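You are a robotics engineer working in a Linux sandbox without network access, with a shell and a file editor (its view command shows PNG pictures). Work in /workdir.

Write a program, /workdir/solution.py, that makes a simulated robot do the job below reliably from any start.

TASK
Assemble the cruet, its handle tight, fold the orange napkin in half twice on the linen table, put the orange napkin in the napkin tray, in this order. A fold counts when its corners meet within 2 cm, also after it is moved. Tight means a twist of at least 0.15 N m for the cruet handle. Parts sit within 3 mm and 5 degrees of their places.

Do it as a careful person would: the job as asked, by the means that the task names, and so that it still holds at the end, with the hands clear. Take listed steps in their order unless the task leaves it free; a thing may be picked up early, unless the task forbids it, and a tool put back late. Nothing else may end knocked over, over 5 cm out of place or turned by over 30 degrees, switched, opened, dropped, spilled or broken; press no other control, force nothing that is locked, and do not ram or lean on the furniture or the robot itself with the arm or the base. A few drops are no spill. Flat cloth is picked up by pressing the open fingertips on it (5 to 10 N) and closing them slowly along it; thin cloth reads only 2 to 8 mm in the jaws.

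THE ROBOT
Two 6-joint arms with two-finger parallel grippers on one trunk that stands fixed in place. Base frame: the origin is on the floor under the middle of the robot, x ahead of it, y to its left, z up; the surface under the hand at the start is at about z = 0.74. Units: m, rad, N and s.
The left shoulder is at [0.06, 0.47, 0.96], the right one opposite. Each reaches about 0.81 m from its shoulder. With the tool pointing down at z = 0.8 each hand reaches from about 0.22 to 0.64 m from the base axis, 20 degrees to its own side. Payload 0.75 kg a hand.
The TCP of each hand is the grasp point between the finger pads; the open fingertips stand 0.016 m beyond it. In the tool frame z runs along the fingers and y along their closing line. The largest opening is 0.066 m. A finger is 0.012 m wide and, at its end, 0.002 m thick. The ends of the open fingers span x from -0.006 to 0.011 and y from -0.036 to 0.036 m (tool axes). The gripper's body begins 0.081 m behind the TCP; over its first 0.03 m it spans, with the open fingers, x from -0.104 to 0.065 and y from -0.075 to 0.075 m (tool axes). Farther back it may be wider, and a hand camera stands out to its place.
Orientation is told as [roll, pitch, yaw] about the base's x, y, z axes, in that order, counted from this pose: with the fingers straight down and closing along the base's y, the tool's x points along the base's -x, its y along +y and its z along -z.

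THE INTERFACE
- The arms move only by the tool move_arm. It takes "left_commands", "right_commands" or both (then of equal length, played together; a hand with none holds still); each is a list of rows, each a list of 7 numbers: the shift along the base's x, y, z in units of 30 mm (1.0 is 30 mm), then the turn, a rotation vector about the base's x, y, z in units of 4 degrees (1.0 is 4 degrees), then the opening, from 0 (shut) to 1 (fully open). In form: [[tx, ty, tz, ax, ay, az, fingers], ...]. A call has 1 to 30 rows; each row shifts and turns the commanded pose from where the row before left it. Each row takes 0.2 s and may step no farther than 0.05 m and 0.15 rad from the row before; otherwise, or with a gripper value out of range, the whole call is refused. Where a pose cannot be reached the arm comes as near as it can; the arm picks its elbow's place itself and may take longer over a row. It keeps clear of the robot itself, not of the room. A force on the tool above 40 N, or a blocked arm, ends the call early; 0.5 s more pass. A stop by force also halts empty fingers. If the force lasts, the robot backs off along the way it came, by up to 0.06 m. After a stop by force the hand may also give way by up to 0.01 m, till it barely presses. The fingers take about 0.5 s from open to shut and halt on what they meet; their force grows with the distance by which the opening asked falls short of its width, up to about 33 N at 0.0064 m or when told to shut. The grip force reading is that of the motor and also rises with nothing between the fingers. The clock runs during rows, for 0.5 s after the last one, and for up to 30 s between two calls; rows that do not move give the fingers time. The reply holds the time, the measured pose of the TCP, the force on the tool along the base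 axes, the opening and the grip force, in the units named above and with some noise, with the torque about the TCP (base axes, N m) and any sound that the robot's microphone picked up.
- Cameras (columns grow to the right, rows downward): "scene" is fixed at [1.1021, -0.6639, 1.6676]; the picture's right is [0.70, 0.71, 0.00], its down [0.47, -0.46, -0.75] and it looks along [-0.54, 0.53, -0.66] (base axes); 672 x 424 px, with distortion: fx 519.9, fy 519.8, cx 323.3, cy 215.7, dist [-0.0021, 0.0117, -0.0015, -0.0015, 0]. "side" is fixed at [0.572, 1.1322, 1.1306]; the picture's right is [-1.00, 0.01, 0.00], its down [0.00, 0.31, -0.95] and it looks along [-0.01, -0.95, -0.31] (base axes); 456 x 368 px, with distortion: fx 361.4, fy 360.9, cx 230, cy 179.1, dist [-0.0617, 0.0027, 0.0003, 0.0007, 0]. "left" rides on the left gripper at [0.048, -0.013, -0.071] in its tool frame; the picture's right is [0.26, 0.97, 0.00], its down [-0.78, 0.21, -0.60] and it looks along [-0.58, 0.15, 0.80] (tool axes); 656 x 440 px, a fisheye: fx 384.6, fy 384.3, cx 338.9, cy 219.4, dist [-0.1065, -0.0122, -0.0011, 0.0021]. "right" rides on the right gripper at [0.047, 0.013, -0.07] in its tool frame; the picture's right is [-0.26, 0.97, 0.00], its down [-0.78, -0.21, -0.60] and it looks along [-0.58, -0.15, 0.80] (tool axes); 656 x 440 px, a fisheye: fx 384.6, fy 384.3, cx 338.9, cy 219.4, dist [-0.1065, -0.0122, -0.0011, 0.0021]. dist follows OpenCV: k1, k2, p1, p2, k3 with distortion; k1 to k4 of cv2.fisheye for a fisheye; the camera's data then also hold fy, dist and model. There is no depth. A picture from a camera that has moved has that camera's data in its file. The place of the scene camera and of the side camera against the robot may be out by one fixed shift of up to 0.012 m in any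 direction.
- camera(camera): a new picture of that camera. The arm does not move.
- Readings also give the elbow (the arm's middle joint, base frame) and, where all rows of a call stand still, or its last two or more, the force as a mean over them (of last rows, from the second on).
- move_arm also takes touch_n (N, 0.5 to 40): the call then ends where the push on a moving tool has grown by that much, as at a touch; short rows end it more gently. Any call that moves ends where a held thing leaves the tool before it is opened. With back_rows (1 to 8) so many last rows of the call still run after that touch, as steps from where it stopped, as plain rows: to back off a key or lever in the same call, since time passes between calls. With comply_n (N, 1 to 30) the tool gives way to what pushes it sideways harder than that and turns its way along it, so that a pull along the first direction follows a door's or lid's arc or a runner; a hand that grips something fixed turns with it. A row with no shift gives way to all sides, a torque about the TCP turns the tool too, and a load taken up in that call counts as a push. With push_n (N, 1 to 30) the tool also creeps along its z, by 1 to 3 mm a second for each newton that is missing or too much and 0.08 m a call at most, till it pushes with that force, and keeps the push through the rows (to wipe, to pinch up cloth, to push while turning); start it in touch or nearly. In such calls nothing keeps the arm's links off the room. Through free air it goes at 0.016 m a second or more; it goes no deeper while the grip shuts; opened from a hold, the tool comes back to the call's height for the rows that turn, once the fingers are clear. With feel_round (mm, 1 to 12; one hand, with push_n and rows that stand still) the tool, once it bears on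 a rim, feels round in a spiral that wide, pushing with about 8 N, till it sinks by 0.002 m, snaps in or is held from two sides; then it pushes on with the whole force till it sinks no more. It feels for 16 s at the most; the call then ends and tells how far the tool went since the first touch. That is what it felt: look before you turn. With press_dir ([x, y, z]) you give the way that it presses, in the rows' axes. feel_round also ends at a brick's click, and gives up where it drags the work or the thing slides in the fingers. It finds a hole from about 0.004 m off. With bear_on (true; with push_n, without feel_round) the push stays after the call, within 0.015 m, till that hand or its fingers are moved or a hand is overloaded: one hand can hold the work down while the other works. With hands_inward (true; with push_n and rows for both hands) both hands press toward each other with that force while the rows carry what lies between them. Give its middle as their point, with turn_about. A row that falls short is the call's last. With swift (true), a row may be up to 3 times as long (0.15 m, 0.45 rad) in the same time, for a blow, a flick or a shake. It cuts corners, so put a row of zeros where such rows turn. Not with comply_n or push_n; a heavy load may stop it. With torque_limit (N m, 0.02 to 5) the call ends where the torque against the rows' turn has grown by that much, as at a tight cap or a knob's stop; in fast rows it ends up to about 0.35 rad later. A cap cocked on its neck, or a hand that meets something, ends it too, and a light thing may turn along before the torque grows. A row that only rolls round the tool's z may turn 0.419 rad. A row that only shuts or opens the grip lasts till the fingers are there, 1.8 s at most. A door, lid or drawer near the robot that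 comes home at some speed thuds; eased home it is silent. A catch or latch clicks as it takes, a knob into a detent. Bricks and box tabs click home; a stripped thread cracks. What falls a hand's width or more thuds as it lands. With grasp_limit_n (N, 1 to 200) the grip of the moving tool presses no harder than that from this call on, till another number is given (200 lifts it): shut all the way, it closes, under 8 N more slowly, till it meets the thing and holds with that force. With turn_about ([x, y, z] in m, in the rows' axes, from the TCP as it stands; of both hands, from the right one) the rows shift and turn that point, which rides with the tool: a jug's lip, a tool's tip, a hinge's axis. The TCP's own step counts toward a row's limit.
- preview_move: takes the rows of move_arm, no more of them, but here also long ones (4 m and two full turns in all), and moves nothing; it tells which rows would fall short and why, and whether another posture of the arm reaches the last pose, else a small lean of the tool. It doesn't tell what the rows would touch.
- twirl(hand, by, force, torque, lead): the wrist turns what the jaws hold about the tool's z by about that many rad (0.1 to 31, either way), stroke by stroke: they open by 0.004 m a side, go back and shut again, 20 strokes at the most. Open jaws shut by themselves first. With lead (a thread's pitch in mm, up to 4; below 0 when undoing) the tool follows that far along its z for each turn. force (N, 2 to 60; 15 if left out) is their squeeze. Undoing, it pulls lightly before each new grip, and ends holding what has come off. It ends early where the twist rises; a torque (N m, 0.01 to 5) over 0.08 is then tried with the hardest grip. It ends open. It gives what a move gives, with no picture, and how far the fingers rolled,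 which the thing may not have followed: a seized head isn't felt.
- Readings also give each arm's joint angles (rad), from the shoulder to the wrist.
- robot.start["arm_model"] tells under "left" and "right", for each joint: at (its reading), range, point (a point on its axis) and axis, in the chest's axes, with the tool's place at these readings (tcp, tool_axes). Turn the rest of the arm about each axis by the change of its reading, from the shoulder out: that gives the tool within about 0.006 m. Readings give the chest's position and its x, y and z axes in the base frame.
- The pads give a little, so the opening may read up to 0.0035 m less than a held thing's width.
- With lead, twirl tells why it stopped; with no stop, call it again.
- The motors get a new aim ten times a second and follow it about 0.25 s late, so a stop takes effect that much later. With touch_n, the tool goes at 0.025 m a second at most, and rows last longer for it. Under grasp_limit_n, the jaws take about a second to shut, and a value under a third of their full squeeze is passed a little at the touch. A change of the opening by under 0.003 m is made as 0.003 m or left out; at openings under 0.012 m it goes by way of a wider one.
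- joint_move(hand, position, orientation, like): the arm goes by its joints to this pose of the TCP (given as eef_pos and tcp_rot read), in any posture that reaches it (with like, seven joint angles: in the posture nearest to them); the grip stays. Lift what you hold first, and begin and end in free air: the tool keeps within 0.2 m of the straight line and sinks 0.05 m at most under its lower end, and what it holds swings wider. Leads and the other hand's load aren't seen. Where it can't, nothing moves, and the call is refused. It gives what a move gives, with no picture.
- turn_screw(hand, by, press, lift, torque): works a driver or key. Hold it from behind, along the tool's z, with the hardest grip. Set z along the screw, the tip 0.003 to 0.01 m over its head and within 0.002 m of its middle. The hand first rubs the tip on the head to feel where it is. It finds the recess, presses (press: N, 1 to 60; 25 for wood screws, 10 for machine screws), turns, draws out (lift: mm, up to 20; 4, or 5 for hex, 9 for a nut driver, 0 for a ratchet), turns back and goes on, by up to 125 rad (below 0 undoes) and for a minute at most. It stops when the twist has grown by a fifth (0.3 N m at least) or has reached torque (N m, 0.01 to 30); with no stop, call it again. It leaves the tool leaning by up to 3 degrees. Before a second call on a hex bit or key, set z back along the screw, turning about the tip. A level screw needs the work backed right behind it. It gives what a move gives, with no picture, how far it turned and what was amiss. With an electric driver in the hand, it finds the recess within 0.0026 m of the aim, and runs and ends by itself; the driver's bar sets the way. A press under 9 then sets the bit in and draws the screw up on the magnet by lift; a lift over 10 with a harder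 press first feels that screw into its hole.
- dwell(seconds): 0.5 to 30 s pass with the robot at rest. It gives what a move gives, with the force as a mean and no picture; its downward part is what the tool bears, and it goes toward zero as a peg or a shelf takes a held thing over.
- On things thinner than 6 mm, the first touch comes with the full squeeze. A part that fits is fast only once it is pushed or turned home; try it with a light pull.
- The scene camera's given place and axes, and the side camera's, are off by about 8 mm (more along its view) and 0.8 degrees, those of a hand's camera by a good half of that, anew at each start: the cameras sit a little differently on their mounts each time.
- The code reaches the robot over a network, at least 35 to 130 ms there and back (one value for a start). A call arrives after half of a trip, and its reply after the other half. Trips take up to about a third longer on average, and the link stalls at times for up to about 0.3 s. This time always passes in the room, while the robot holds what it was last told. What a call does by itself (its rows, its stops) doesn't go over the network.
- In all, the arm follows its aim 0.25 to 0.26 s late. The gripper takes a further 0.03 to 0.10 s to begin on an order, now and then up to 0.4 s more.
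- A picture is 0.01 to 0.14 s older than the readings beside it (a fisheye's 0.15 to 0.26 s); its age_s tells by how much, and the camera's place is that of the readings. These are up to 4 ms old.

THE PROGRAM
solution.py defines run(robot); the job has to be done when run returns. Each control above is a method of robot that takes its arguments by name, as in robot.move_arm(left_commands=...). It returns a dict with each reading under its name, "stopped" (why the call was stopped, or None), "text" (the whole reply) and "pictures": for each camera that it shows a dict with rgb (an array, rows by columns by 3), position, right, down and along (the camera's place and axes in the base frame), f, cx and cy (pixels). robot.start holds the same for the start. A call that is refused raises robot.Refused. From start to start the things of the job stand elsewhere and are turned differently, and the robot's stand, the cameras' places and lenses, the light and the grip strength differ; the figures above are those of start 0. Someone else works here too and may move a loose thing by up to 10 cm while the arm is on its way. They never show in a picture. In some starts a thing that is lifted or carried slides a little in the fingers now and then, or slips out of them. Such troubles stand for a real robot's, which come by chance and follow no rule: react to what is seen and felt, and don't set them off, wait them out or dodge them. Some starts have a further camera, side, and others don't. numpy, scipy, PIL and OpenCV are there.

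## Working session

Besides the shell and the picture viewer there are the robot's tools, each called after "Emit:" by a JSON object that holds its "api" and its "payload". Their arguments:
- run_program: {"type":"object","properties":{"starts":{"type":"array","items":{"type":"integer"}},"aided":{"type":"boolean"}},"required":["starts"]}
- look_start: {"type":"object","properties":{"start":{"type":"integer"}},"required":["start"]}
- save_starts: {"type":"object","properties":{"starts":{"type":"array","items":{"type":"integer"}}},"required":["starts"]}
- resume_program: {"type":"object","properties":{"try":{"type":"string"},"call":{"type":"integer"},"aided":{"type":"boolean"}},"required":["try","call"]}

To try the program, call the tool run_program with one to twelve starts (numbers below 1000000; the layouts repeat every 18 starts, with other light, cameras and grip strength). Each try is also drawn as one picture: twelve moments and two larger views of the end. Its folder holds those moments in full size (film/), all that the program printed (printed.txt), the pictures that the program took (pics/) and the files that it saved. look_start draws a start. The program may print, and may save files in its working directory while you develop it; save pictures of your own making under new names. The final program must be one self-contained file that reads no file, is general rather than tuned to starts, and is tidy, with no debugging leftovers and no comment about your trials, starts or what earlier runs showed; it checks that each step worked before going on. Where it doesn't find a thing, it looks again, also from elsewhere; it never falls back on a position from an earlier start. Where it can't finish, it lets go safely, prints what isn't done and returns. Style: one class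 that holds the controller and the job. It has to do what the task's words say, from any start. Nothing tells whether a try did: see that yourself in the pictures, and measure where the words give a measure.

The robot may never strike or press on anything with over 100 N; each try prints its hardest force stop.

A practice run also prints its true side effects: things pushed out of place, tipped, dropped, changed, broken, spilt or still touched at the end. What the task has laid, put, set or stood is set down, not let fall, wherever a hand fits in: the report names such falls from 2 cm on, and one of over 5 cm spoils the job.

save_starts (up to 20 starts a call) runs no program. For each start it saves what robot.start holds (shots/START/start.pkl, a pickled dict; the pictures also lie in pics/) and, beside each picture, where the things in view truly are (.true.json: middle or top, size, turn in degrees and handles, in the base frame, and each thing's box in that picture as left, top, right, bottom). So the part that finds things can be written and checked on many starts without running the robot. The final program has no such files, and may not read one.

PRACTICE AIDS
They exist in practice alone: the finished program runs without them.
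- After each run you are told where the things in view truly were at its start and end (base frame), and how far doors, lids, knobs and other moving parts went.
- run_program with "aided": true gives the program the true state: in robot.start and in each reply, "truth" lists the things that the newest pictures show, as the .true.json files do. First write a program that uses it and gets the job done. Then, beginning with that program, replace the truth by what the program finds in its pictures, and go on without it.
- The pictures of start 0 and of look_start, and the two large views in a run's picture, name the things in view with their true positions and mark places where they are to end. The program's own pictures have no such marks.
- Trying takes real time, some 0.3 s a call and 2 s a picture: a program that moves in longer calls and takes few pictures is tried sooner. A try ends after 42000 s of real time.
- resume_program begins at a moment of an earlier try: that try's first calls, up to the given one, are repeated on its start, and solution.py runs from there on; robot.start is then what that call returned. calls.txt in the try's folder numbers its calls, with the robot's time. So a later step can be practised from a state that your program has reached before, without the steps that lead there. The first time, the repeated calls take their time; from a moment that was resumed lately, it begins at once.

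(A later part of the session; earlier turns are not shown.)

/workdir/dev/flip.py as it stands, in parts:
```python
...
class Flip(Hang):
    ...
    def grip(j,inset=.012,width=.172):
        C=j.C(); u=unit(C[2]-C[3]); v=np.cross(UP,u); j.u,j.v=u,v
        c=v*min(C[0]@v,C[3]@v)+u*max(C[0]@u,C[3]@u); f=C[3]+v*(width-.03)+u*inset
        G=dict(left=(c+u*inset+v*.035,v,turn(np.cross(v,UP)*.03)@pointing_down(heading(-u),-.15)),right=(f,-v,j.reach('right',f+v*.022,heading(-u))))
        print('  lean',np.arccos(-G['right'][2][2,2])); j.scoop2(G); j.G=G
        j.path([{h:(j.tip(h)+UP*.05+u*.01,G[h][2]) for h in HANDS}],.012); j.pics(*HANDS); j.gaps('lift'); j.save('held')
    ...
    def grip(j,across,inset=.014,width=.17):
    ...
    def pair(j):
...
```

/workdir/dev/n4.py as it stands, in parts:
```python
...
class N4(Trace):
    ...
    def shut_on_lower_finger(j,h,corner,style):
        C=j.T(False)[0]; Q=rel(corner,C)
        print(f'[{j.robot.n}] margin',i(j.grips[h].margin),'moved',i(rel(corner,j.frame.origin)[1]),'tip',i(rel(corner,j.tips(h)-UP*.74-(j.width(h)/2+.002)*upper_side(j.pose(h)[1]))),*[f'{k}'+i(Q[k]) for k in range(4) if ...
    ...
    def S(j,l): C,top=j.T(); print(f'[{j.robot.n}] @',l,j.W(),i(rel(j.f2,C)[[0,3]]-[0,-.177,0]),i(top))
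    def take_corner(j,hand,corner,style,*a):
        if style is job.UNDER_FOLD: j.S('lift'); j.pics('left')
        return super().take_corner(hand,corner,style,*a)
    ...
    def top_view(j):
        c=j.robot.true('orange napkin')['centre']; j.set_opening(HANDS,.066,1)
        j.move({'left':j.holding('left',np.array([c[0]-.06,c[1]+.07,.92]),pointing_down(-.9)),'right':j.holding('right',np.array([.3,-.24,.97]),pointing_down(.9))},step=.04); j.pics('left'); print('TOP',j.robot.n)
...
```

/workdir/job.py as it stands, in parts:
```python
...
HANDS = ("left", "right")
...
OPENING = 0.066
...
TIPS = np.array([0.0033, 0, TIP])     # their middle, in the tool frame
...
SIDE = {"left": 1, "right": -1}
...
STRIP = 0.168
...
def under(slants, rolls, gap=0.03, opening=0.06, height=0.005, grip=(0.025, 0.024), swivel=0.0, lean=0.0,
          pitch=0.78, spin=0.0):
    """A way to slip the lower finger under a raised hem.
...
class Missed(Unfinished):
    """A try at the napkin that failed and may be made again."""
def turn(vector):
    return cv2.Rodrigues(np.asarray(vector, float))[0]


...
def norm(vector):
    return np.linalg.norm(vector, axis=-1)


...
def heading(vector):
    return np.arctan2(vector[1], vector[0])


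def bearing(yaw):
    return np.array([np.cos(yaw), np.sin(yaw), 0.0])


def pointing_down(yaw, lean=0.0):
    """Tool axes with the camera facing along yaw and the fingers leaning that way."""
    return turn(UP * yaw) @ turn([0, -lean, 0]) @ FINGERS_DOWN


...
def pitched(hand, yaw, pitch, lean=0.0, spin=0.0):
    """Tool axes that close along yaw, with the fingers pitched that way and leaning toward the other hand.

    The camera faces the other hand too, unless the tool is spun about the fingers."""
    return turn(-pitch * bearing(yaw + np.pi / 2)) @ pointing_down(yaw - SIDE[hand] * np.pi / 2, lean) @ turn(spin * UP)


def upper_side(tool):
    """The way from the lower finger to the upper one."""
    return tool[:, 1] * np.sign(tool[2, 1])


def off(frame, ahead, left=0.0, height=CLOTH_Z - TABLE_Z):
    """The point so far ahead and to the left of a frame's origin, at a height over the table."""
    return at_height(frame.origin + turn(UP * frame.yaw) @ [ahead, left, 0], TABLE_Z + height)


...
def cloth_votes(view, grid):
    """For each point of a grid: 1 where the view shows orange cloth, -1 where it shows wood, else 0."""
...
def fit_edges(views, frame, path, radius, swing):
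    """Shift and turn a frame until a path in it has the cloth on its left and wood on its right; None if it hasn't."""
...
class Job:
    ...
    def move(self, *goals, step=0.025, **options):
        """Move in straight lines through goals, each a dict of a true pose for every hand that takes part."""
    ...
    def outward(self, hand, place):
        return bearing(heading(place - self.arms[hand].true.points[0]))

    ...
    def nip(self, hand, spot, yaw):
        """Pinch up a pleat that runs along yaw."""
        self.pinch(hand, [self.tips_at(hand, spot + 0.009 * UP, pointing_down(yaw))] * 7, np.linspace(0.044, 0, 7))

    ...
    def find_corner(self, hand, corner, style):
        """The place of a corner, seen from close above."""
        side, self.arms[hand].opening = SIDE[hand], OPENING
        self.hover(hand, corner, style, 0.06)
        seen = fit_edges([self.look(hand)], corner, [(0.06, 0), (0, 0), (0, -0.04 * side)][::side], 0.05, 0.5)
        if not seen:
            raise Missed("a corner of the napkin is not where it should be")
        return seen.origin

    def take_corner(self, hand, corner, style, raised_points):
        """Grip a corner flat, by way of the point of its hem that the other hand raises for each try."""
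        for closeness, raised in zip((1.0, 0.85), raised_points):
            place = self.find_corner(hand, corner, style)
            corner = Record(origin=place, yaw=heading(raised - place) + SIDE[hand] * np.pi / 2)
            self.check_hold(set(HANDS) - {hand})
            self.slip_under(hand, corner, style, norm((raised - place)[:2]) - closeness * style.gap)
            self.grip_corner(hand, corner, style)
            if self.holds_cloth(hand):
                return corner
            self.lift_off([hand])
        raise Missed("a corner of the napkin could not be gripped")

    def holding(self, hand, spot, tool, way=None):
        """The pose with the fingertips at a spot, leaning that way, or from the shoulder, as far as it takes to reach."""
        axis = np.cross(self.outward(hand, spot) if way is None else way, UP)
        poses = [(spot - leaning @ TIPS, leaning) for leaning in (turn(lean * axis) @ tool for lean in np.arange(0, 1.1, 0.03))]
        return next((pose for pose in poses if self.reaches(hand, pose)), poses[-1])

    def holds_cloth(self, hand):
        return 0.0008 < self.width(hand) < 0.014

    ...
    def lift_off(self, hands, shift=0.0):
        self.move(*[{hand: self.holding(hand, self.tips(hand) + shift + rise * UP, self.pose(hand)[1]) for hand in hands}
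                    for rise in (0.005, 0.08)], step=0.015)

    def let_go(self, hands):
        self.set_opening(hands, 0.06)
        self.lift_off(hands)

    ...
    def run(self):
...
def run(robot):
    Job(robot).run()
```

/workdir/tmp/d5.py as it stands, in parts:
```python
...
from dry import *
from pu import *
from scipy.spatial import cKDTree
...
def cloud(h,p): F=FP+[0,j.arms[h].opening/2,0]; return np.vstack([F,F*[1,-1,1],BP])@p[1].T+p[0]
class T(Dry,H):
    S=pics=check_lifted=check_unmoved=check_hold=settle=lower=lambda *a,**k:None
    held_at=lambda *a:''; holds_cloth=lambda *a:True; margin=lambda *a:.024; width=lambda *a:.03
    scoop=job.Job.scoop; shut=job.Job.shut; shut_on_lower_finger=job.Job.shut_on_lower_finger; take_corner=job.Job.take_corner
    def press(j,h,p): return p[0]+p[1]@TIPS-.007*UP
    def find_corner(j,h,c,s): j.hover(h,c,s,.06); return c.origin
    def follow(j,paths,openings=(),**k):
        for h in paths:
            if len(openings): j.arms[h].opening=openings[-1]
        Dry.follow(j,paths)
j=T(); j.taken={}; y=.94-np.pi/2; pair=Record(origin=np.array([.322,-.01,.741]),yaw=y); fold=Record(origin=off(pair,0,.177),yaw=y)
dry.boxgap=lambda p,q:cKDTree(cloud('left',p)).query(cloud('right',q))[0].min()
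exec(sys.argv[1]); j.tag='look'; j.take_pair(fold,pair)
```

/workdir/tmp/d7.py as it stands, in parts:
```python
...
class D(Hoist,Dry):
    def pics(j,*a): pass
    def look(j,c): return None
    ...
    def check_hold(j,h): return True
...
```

```bash
cd /workdir; cat > tmp/a1.py <<'E'
import sys,re,glob,numpy as np
R=[]
for r in sys.argv[1:]:
  for d in sorted(glob.glob(f'/workdir/runs/{r}_*')):
    try: T=open(d+'/out.txt').read()
    except: continue
    if '## fold1' not in T: continue
    T=T[T.rindex('## fold1')-7:]
    m=re.search(r'fold1 0-3\[(\S+)\] 1-2\[(\S+)\].*top (\d+)',T); s=re.search(r'shut w\[(\d+),\d+\] l',T)
    p=re.search(r'margin (\d+) moved (\S+) tip \[(\S+)\] (.*)',T); q=re.search(r'shut w\[\d+,(\d+)\] r (.*)',T)
    g=re.search(r'## fold2.* 3-2\[(\S+)\] 0-2\[(\S+)\] 1-2\[(\S+)\].*gap (\d+)',T); t=re.search(r'## tray.*gap (\d+)',T)
    if not(s and p and q): continue
    P=dict(re.findall(r'(\d)\[(\S+)\]',p[4])); D=(np.array(eval(P['3']))-eval(P['0'])).tolist() if '0' in P and '3' in P else P
    R.append((int(m[1].split(',')[0]),f"{r}s{d.split('start')[1]} f1 {m[1]} {m[2]} h{m[3]} w{s[1]} 3-0 {D} G{g and g[4]} {t and t[1]}".replace(', ',',')))
for _,l in sorted(R): print(l)
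E
python3 tmp/a1.py 196 197 198 199 200 201 202 203 204 205 206 207 208
```

```text
204s54 f1 -32,46 90,27 h31 w64 3-0 {'0': '18,47,30'} G206 None
200s47 f1 -7,-4 3,-3 h8 w19 3-0 [8,-10,-9] G17 18
207s55 f1 -7,-5 -1,-3 h9 w81 3-0 [8,-12,-6] G26 28
200s50 f1 -6,-5 1,-2 h5 w22 3-0 [10,-17,-5] G8 9
200s52 f1 -6,-5 3,-2 h8 w21 3-0 [3,-7,-14] G28 29
200s53 f1 -6,-5 1,-2 h5 w83 3-0 [2,-8,-5] G15 8
200s54 f1 -6,-2 -1,1 h5 w20 3-0 [9,-12,-4] G21 26
201s51 f1 -6,-3 1,-1 h7 w42 3-0 [1,1,-2] G13 8
207s60 f1 -6,-4 1,-2 h7 w22 3-0 [10,-13,-8] G18 20
200s48 f1 -5,-3 0,0 h7 w21 3-0 [4,-4,-2] G17 14
201s50 f1 -5,-5 0,0 h5 w87 3-0 [9,-15,-6] G26 26
201s52 f1 -5,-2 0,4 h5 w78 3-0 [1,1,-2] G29 None
201s54 f1 -5,-2 0,0 h5 w65 3-0 [4,-4,-3] G16 18
207s59 f1 -5,-2 0,-1 h5 w25 3-0 [10,-17,-3] G28 26
207s61 f1 -5,-2 -1,0 h5 w78 3-0 [4,-4,-4] G6 10
208s65 f1 -5,-3 -1,-1 h5 w19 3-0 [4,-3,-4] G6 6
208s69 f1 -5,-2 -1,0 h5 w38 3-0 [2,-2,-4] G9 10
208s71 f1 -5,-2 -2,1 h7 w73 3-0 [1,-1,-3] G7 7
200s49 f1 -4,-1 -2,3 h5 w43 3-0 [3,-2,-3] G15 15
201s47 f1 -4,-4 1,-1 h6 w38 3-0 [2,-1,-2] G14 15
204s52 f1 -4,-2 1,2 h5 w45 3-0 [3,-1,-3] G16 15
207s58 f1 -4,-3 17,2 h17 w65 3-0 [21,-24,-3] G35 88
208s73 f1 -4,-2 -7,5 h15 w37 3-0 [5,-2,-5] G14 19
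201s41 f1 -3,-2 0,0 h6 w70 3-0 [3,1,-3] G13 10
204s50 f1 -3,-4 -3,2 h9 w74 3-0 [3,-1,-2] G11 8
207s64 f1 -3,1 0,2 h5 w61 3-0 [2,-1,-4] G19 17
208s66 f1 -3,2 -3,3 h4 w36 3-0 [4,0,-4] G9 7
208s70 f1 -2,-2 -1,2 h6 w61 3-0 [4,-2,-2] G7 9
208s72 f1 -2,2 -2,3 h5 w73 3-0 [13,-18,-9] G28 34
208s75 f1 -2,-2 -1,1 h6 w32 3-0 [10,-12,-9] G30 29
204s57 f1 -1,2 -4,4 h12 w65 3-0 [5,-3,-7] G13 11
207s62 f1 -1,-2 4,4 h10 w63 3-0 [2,-2,-1] G15 27
208s76 f1 -1,-4 14,2 h17 w39 3-0 [2,-3,-2] G17 16
204s56 f1 0,2 -1,4 h6 w64 3-0 [2,-1,-6] G11 9
200s51 f1 1,-3 5,0 h10 w31 3-0 [11,-21,-4] G49 None
208s68 f1 1,3 -5,5 h13 w24 3-0 [16,-20,-6] G223 None
208s74 f1 1,-2 1,2 h8 w56 3-0 [2,-6,-2] G8 10
208s67 f1 2,1 -2,5 h8 w23 3-0 [14,-23,-4] G26 32
```

```bash
cd /workdir
cat > dev/mc.py <<'E'
"""prop the crease mid-strip"""
from n4 import *
class Stop(Exception): pass
def sided(side,*a,**k): s=under(*a,**k); s.side=side; return s
def sd(hand,style): return getattr(style,'side',SIDE[hand])
class M(N4):
    whole=False; D=.16; IN=.012; OUT=0.; H=.06; TILT=.5; PY=.046; PH=.06
    CR=sided(-1,(.65,.42),(.5,0),opening=.055,grip=(.024,.024),spin=np.pi)
    PA=under((.7,.5),(.8,0),gap=.03,height=.006,grip=(.022,.024),swivel=.65)
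    def assemble_cruet(j):
        if j.whole: super().assemble_cruet()
    def spade_pose(self, hand, corner, style, ahead, aside, height=0.006, progress=1.0, swivel=0.0):
        side, (slant, roll) = sd(hand,style), [np.interp(progress, (0, 1), angles) for angles in (style.slants, style.rolls)]
        tool = pitched(hand, corner.yaw - side * (slant + swivel), style.pitch - swivel / 8, 0.0, style.spin - side * roll)
        tips = off(corner, ahead, -side * aside, height) + (style.opening / 2 + 0.002) * upper_side(tool)
        return tips - tool @ TIPS, tool
    def margin(self, hand, corner, style):
        (ahead, aside), outward = style.grip, np.arange(0, 0.045, 0.001)
        line = np.array([[off(corner, ahead + 0.01, sd(hand,style) * (out - aside), 0.007) for out in outward]])
        votes = cloth_votes(self.look(hand), line)[0]
        return outward[votes > 0].max(initial=0 if (votes < 0).any() else aside + 0.009)
    def grip_corner(self, hand, corner, style):
        for _ in range(5):
            excess = self.margin(hand, corner, style) - style.grip[1]
            shift = 0.0 if -0.0125 < excess < 0.0055 else excess
            if shift:
                corner.origin = off(corner, 0, sd(hand,style) * shift)
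                self.move({hand: self.spade_pose(hand, corner, style, *style.grip)}, step=0.005)
            if shift <= 0:
                break
        self.grips[hand] = Record(margin=style.grip[1] + excess - shift, spin=style.spin)
        self.shut_on_lower_finger(hand, corner, style)
    def hover(self, hand, corner, style, height):
        spot = off(corner, 0, sd(hand,style) * (height - 0.05), height)
        self.move({hand: self.holding(hand, spot, pitched(hand, corner.yaw, 0.15, style.lean, style.spin))}, step=0.035)
    def find_corner(self, hand, corner, style):
        side, self.arms[hand].opening = sd(hand,style), OPENING
        self.hover(hand, corner, style, 0.06)
        seen = job.fit_edges([self.look(hand)], corner, [(0.06, 0), (0, 0), (0, -0.04 * side)][::side], 0.05, 0.5)
        if not seen:
            raise Missed("a corner of the napkin is not where it should be")
        return seen.origin
    def take_pair(j,fold,pair):
        j.f2=Record(origin=off(pair,0,.177),yaw=pair.yaw); j.S('flat'); j.tag='nip'
        side=Record(origin=fold.origin,yaw=fold.yaw-np.pi/2)
        j.nip('right',off(side,j.IN,j.D),side.yaw+np.pi); j.S('nip'); j.tag='lift'
        tool=turn(-j.TILT*bearing(side.yaw))@pointing_down(side.yaw+np.pi)
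        j.move({'right':j.holding('right',off(side,j.IN-j.OUT,j.D,j.H),tool)},step=.015); j.S('lift'); j.tag='K'
        c=j.take_corner('left',Record(origin=off(side,-.008,.028),yaw=side.yaw),j.CR,repeat(off(side,-j.OUT,j.D)))
        j.grips['left'].margin=.024; j.S('K'); j.tag='letgo'
        j.move({'right':j.holding('right',off(side,j.IN,j.D,.02),tool)},step=.015); j.let_go(['right']); j.S('free')
    def take_fold(j,fold,pair):
        j.tag='prop'; tool=pitched('left',fold.yaw-1.15,.7,0,np.pi+.1)
        j.move({'left':j.holding('left',off(fold,.024,-.024,.015),tool)},step=.01)
        j.hover('right',pair,j.PA,.08)
        j.move({'left':j.holding('left',off(fold,.024,-j.PY,j.PH),tool)},step=.01); j.S('prop'); j.tag='P'
        j.take_corner('right',pair,j.PA,repeat(off(fold,.004,-j.PY))); j.S('both')
    def second_fold(j):
        super().second_fold()
        if not j.whole: j.top_view(); raise Stop
    def set_down(j):
        if j.stage and not j.whole: print('FAIL',sys.exc_info()[1]); raise Stop
        super().set_down()
def go(j):
    try: j.run()
    except Stop: pass
E
sed 's/from pu import/from mc import/; s/class T(Dry,H)/class T(Dry,M)/; s/j.take_pair(fold,pair)/j.take_pair(fold,pair); j.take_fold(fold,pair); j.tag="flip"; j.span=.12; j.move(j.hem_poses(FAR_END,-.17,.09,.2,.42))/' tmp/d5.py > tmp/d7.py; python3 tmp/d7.py "pass"
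```

```text
nip     r q5  0.80 lim  0.14(j1) over   0 x 234 z 119 tray 176 cruet 143 gap 188 [ 0.1  0.8 -0.2] 
nip     r q5  0.74 lim  0.05(j1) over   0 x 432 z  64 tray 169 cruet 165 gap 213 [ 0.1  0.7 -0.2] 
nip     r q5  0.71 lim  0.05(j1) over   0 x 430 z  52 tray 165 cruet 162 gap 235 [ 0.1  0.7 -0.3] 
lift    r q5  0.71 lim  0.05(j1) over   0 x 437 z  60 tray 172 cruet 145 gap 245 [ 0.8  0.9 -0.9] 
K       l q5  1.12 lim  0.49(j1) over   0 x 242 z 145 tray  80 cruet 314 gap  47 [ 0.2  1.1 -0. ] 
K       l q5  1.19 lim  0.09(j1) over   0 x 267 z  35 tray  12 cruet 271 gap  27 [-0.4  1.6 -2.6] 
K       l q5  1.58 lim  0.15(j1) over   0 x 273 z  35 tray   0 cruet 280 gap  41 [-0.6  1.6 -2.4] 
K       l q5  1.63 lim  0.05(j1) over   0 x 319 z  24 tray  24 cruet 262 gap  35 [-0.6  1.7 -2.4] 
letgo   r q5  0.77 lim  0.03(j1) over   0 x 457 z  31 tray 171 cruet 142 gap  37 [ 1.   0.8 -1.1] Traceback (most recent call last):
  File "/workdir/tmp/d7.py", line 21, in <module>
    exec(sys.argv[1]); j.tag='look'; j.take_pair(fold,pair); j.take_fold(fold,pair); j.tag="flip"; j.span=.12; j.move(j.hem_poses(FAR_END,-.17,.09,.2,.42))
                                     ~~~~~~~~~~~^^^^^^^^^^^
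  File "/workdir/dev/mc.py", line 51, in take_pair
    j.move({'right':j.holding('right',off(side,j.IN,j.D,.02),tool)},step=.015); j.let_go(['right']); j.S('free')
                                                                                ~~~~~~~~^^^^^^^^^^^
  File "/workdir/job.py", line 1579, in let_go
    self.set_opening(hands, 0.06)
    ~~~~~~~~~~~~~~~~^^^^^^^^^^^^^
  File "/workdir/job.py", line 777, in set_opening
    return self.stay(hands, rows, **options)
           ~~~~~~~~~^^^^^^^^^^^^^^^^^^^^^^^^
  File "/workdir/job.py", line 772, in stay
    return self.send({hand: [self.arms[hand].aim] * rows for hand in hands}, **options)
           ~~~~~~~~~^^^^^^^^^^^^^^^^^^^^^^^^^^^^^^^^^^^^^^^^^^^^^^^^^^^^^^^^^^^^^^^^^^^
  File "/workdir/job.py", line 675, in send
    stopped = self.play({hand: poses[first:first + 30] for hand, poses in aims.items()}, **options)
  File "/workdir/dev/tr.py", line 30, in play
    r=super().play(*a,**k)
  File "/workdir/job.py", line 693, in play
    self.reading = self.robot.move_arm(**options)
                   ^^^^^^^^^^^^^^^^^^^
AttributeError: 'types.SimpleNamespace' object has no attribute 'move_arm'
```

```bash
cd /workdir; sed -i 's/S=pics=/stay=S=pics=/' tmp/d7.py; python3 tmp/d7.py "j.CR.rolls=(.3,0)" | tail -n +5; echo; python3 tmp/d7.py "j.CR.spin=0" | grep ^K
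```

```text
K       l q5  1.12 lim  0.49(j1) over   0 x 242 z 145 tray  80 cruet 314 gap  47 [ 0.2  1.1 -0. ] 
K       l q5  1.19 lim  0.15(j1) over   0 x 257 z  37 tray  10 cruet 270 gap  29 [-0.4  1.6 -2.4] 
K       l q5  1.57 lim  0.15(j1) over   0 x 264 z  37 tray   0 cruet 280 gap  41 [-0.6  1.6 -2.4] 
K       l q5  1.63 lim  0.05(j1) over   0 x 319 z  24 tray  24 cruet 262 gap  35 [-0.6  1.7 -2.4] 
letgo   r q5  0.77 lim  0.03(j1) over   0 x 457 z  31 tray 171 cruet 142 gap  37 [ 1.   0.8 -1.1] 
letgo   r q5  0.77 lim  0.04(j1) over   0 x 457 z  36 tray 171 cruet 142 gap  27 [ 0.9  0.8 -1. ] 
prop    l q5  0.82 lim -0.13(j1) over  50 x 326 z  24 tray   9 cruet 242 gap   0 [ 1.   0.8 -0.5] 
prop    r q5  0.73 lim  0.29(j1) over   0 x 210 z 120 tray 190 cruet 144 gap  72 [-0.2  1.2  0.2] 
prop    l q5  0.83 lim  0.46(j1) over   0 x 366 z  47 tray  17 cruet 333 gap  47 [ 0.9  0.8 -0.4] 
P       r q5  1.19 lim  0.45(j1) over   0 x 222 z 145 tray 165 cruet 221 gap  27 [-0.2  1.2  0.2] 
P       r q5  0.99 lim  0.17(j1) over   0 x 221 z  38 tray  84 cruet 227 gap   6 [-0.9  1.   0.9] 
P       r q5  0.91 lim  0.18(j1) over   0 x 231 z  37 tray  86 cruet 230 gap   3 [-0.9  1.   0.4] 
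P       r q5  0.44 lim  0.35(j1) over   0 x 231 z  46 tray 112 cruet 207 gap  59 [-1.1  0.4  0.1] 
P       r q5  0.43 lim  0.48(j1) over   0 x 215 z  33 tray 154 cruet 207 gap  78 [-1.3  0.4  0.3] 
flip    l q5  0.50 lim  0.57(j1) over   0 x 240 z  88 tray  58 cruet 328 gap  43 [0.4 0.5 1.8] 
flip    r q5  0.38 lim  0.51(j1) over   0 x 189 z  40 tray 166 cruet 178 gap  43 [-0.2  0.4 -0.1] 

K       l q5 -0.21 lim  0.74(j5) over   0 x 221 z  61 tray  31 cruet 379 gap 137 [-1.4 -0.2 -1.7] 
K       l q5 -1.72 lim -0.29(j5) over   0 x 265 z  31 tray  14 cruet 271 gap  66 [ 2.7 -1.7 -2.6] 
K       l q5 -1.65 lim  0.12(j1) over   0 x 313 z  33 tray   0 cruet 278 gap  24 [ 2.5 -1.7 -2.4] 
K       l q5 -1.70 lim  0.02(j1) over   0 x 363 z  24 tray  26 cruet 260 gap  15 [ 2.5 -1.7 -2.4] 
```

```bash
cd /workdir; python3 - <<'E'
s=open('dev/mc.py').read()
s=s.replace("    def take_pair(j,","""    def take_corner(self, hand, corner, style, raised_points):
        for closeness, raised in zip((1.0, 0.85), raised_points):
            place = self.find_corner(hand, corner, style)
            corner = Record(origin=place, yaw=heading(raised - place) + sd(hand,style) * np.pi / 2)
            self.check_hold(set(HANDS) - {hand})
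            self.slip_under(hand, corner, style, norm((raised - place)[:2]) - closeness * style.gap)
            self.grip_corner(hand, corner, style)
            if self.holds_cloth(hand):
                return corner
            self.lift_off([hand])
        raise Missed("a corner of the napkin could not be gripped")
    def slip_under(self, hand, corner, style, entry):
        self.arms[hand].opening = style.opening
        goals = [{hand: self.spade_pose(hand, corner, style, *point)} for point in (
            (-0.02, entry - 0.008, 0.035, 0), (-0.022, entry, style.height, 0), (0.018, entry, style.height, 0),
            (0.018, max(entry - 0.04, style.grip[1]), 0.006, 0.67), style.grip)]
        self.move(*goals[:2])
        if self.stage: self.S('pre'+hand[0]); self.pics(*HANDS)
        self.move(*goals[2:], step=0.01)
    def take_pair(j,""")
open('dev/mc.py','w').write(s)
E
sed -i 's/; take_corner=job.Job.take_corner//' tmp/d7.py; python3 tmp/d7.py "pass" | tail -n +4
```

```text
lift    r q5  0.71 lim  0.05(j1) over   0 x 437 z  60 tray 172 cruet 145 gap 245 [ 0.8  0.9 -0.9] 
K       l q5  1.12 lim  0.49(j1) over   0 x 242 z 145 tray  80 cruet 314 gap  47 [ 0.2  1.1 -0. ] 
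K       l q5  0.90 lim  0.20(j1) over   0 x 396 z  35 tray  20 cruet 305 gap  26 [ 0.9  0.9 -0.6] 
K       l q5  0.83 lim  0.21(j1) over   0 x 405 z  35 tray  15 cruet 272 gap  27 [ 1.   1.  -0.4] 
K       l q5  0.95 lim  0.31(j1) over   0 x 405 z  24 tray   0 cruet 317 gap  74 [ 1.   0.9 -0.4] 
letgo   r q5  0.77 lim  0.03(j1) over   0 x 457 z  31 tray 171 cruet 142 gap  90 [ 1.   0.8 -1.1] 
letgo   r q5  0.77 lim  0.04(j1) over   0 x 457 z  36 tray 171 cruet 142 gap  63 [ 0.9  0.8 -1. ] 
prop    l q5  0.82 lim  0.36(j1) over   0 x 379 z  29 tray   0 cruet 339 gap  71 [ 1.   0.8 -0.5] 
prop    r q5  0.73 lim  0.29(j1) over   0 x 210 z 120 tray 190 cruet 144 gap  72 [-0.2  1.2  0.2] 
prop    l q5  0.83 lim  0.46(j1) over   0 x 366 z  47 tray  17 cruet 333 gap  47 [ 0.9  0.8 -0.4] 
P       r q5  1.19 lim  0.45(j1) over   0 x 222 z 145 tray 165 cruet 221 gap  27 [-0.2  1.2  0.2] 
P       r q5  0.99 lim  0.17(j1) over   0 x 221 z  38 tray  84 cruet 227 gap   6 [-0.9  1.   0.9] 
P       r q5  0.91 lim  0.18(j1) over   0 x 231 z  37 tray  86 cruet 230 gap   3 [-0.9  1.   0.4] 
P       r q5  0.44 lim  0.35(j1) over   0 x 231 z  46 tray 112 cruet 207 gap  59 [-1.1  0.4  0.1] 
P       r q5  0.43 lim  0.48(j1) over   0 x 215 z  33 tray 154 cruet 207 gap  78 [-1.3  0.4  0.3] 
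flip    l q5  0.50 lim  0.57(j1) over   0 x 240 z  88 tray  58 cruet 328 gap  43 [0.4 0.5 1.8] 
flip    r q5  0.38 lim  0.51(j1) over   0 x 189 z  40 tray 166 cruet 178 gap  43 [-0.2  0.4 -0.1] 
```

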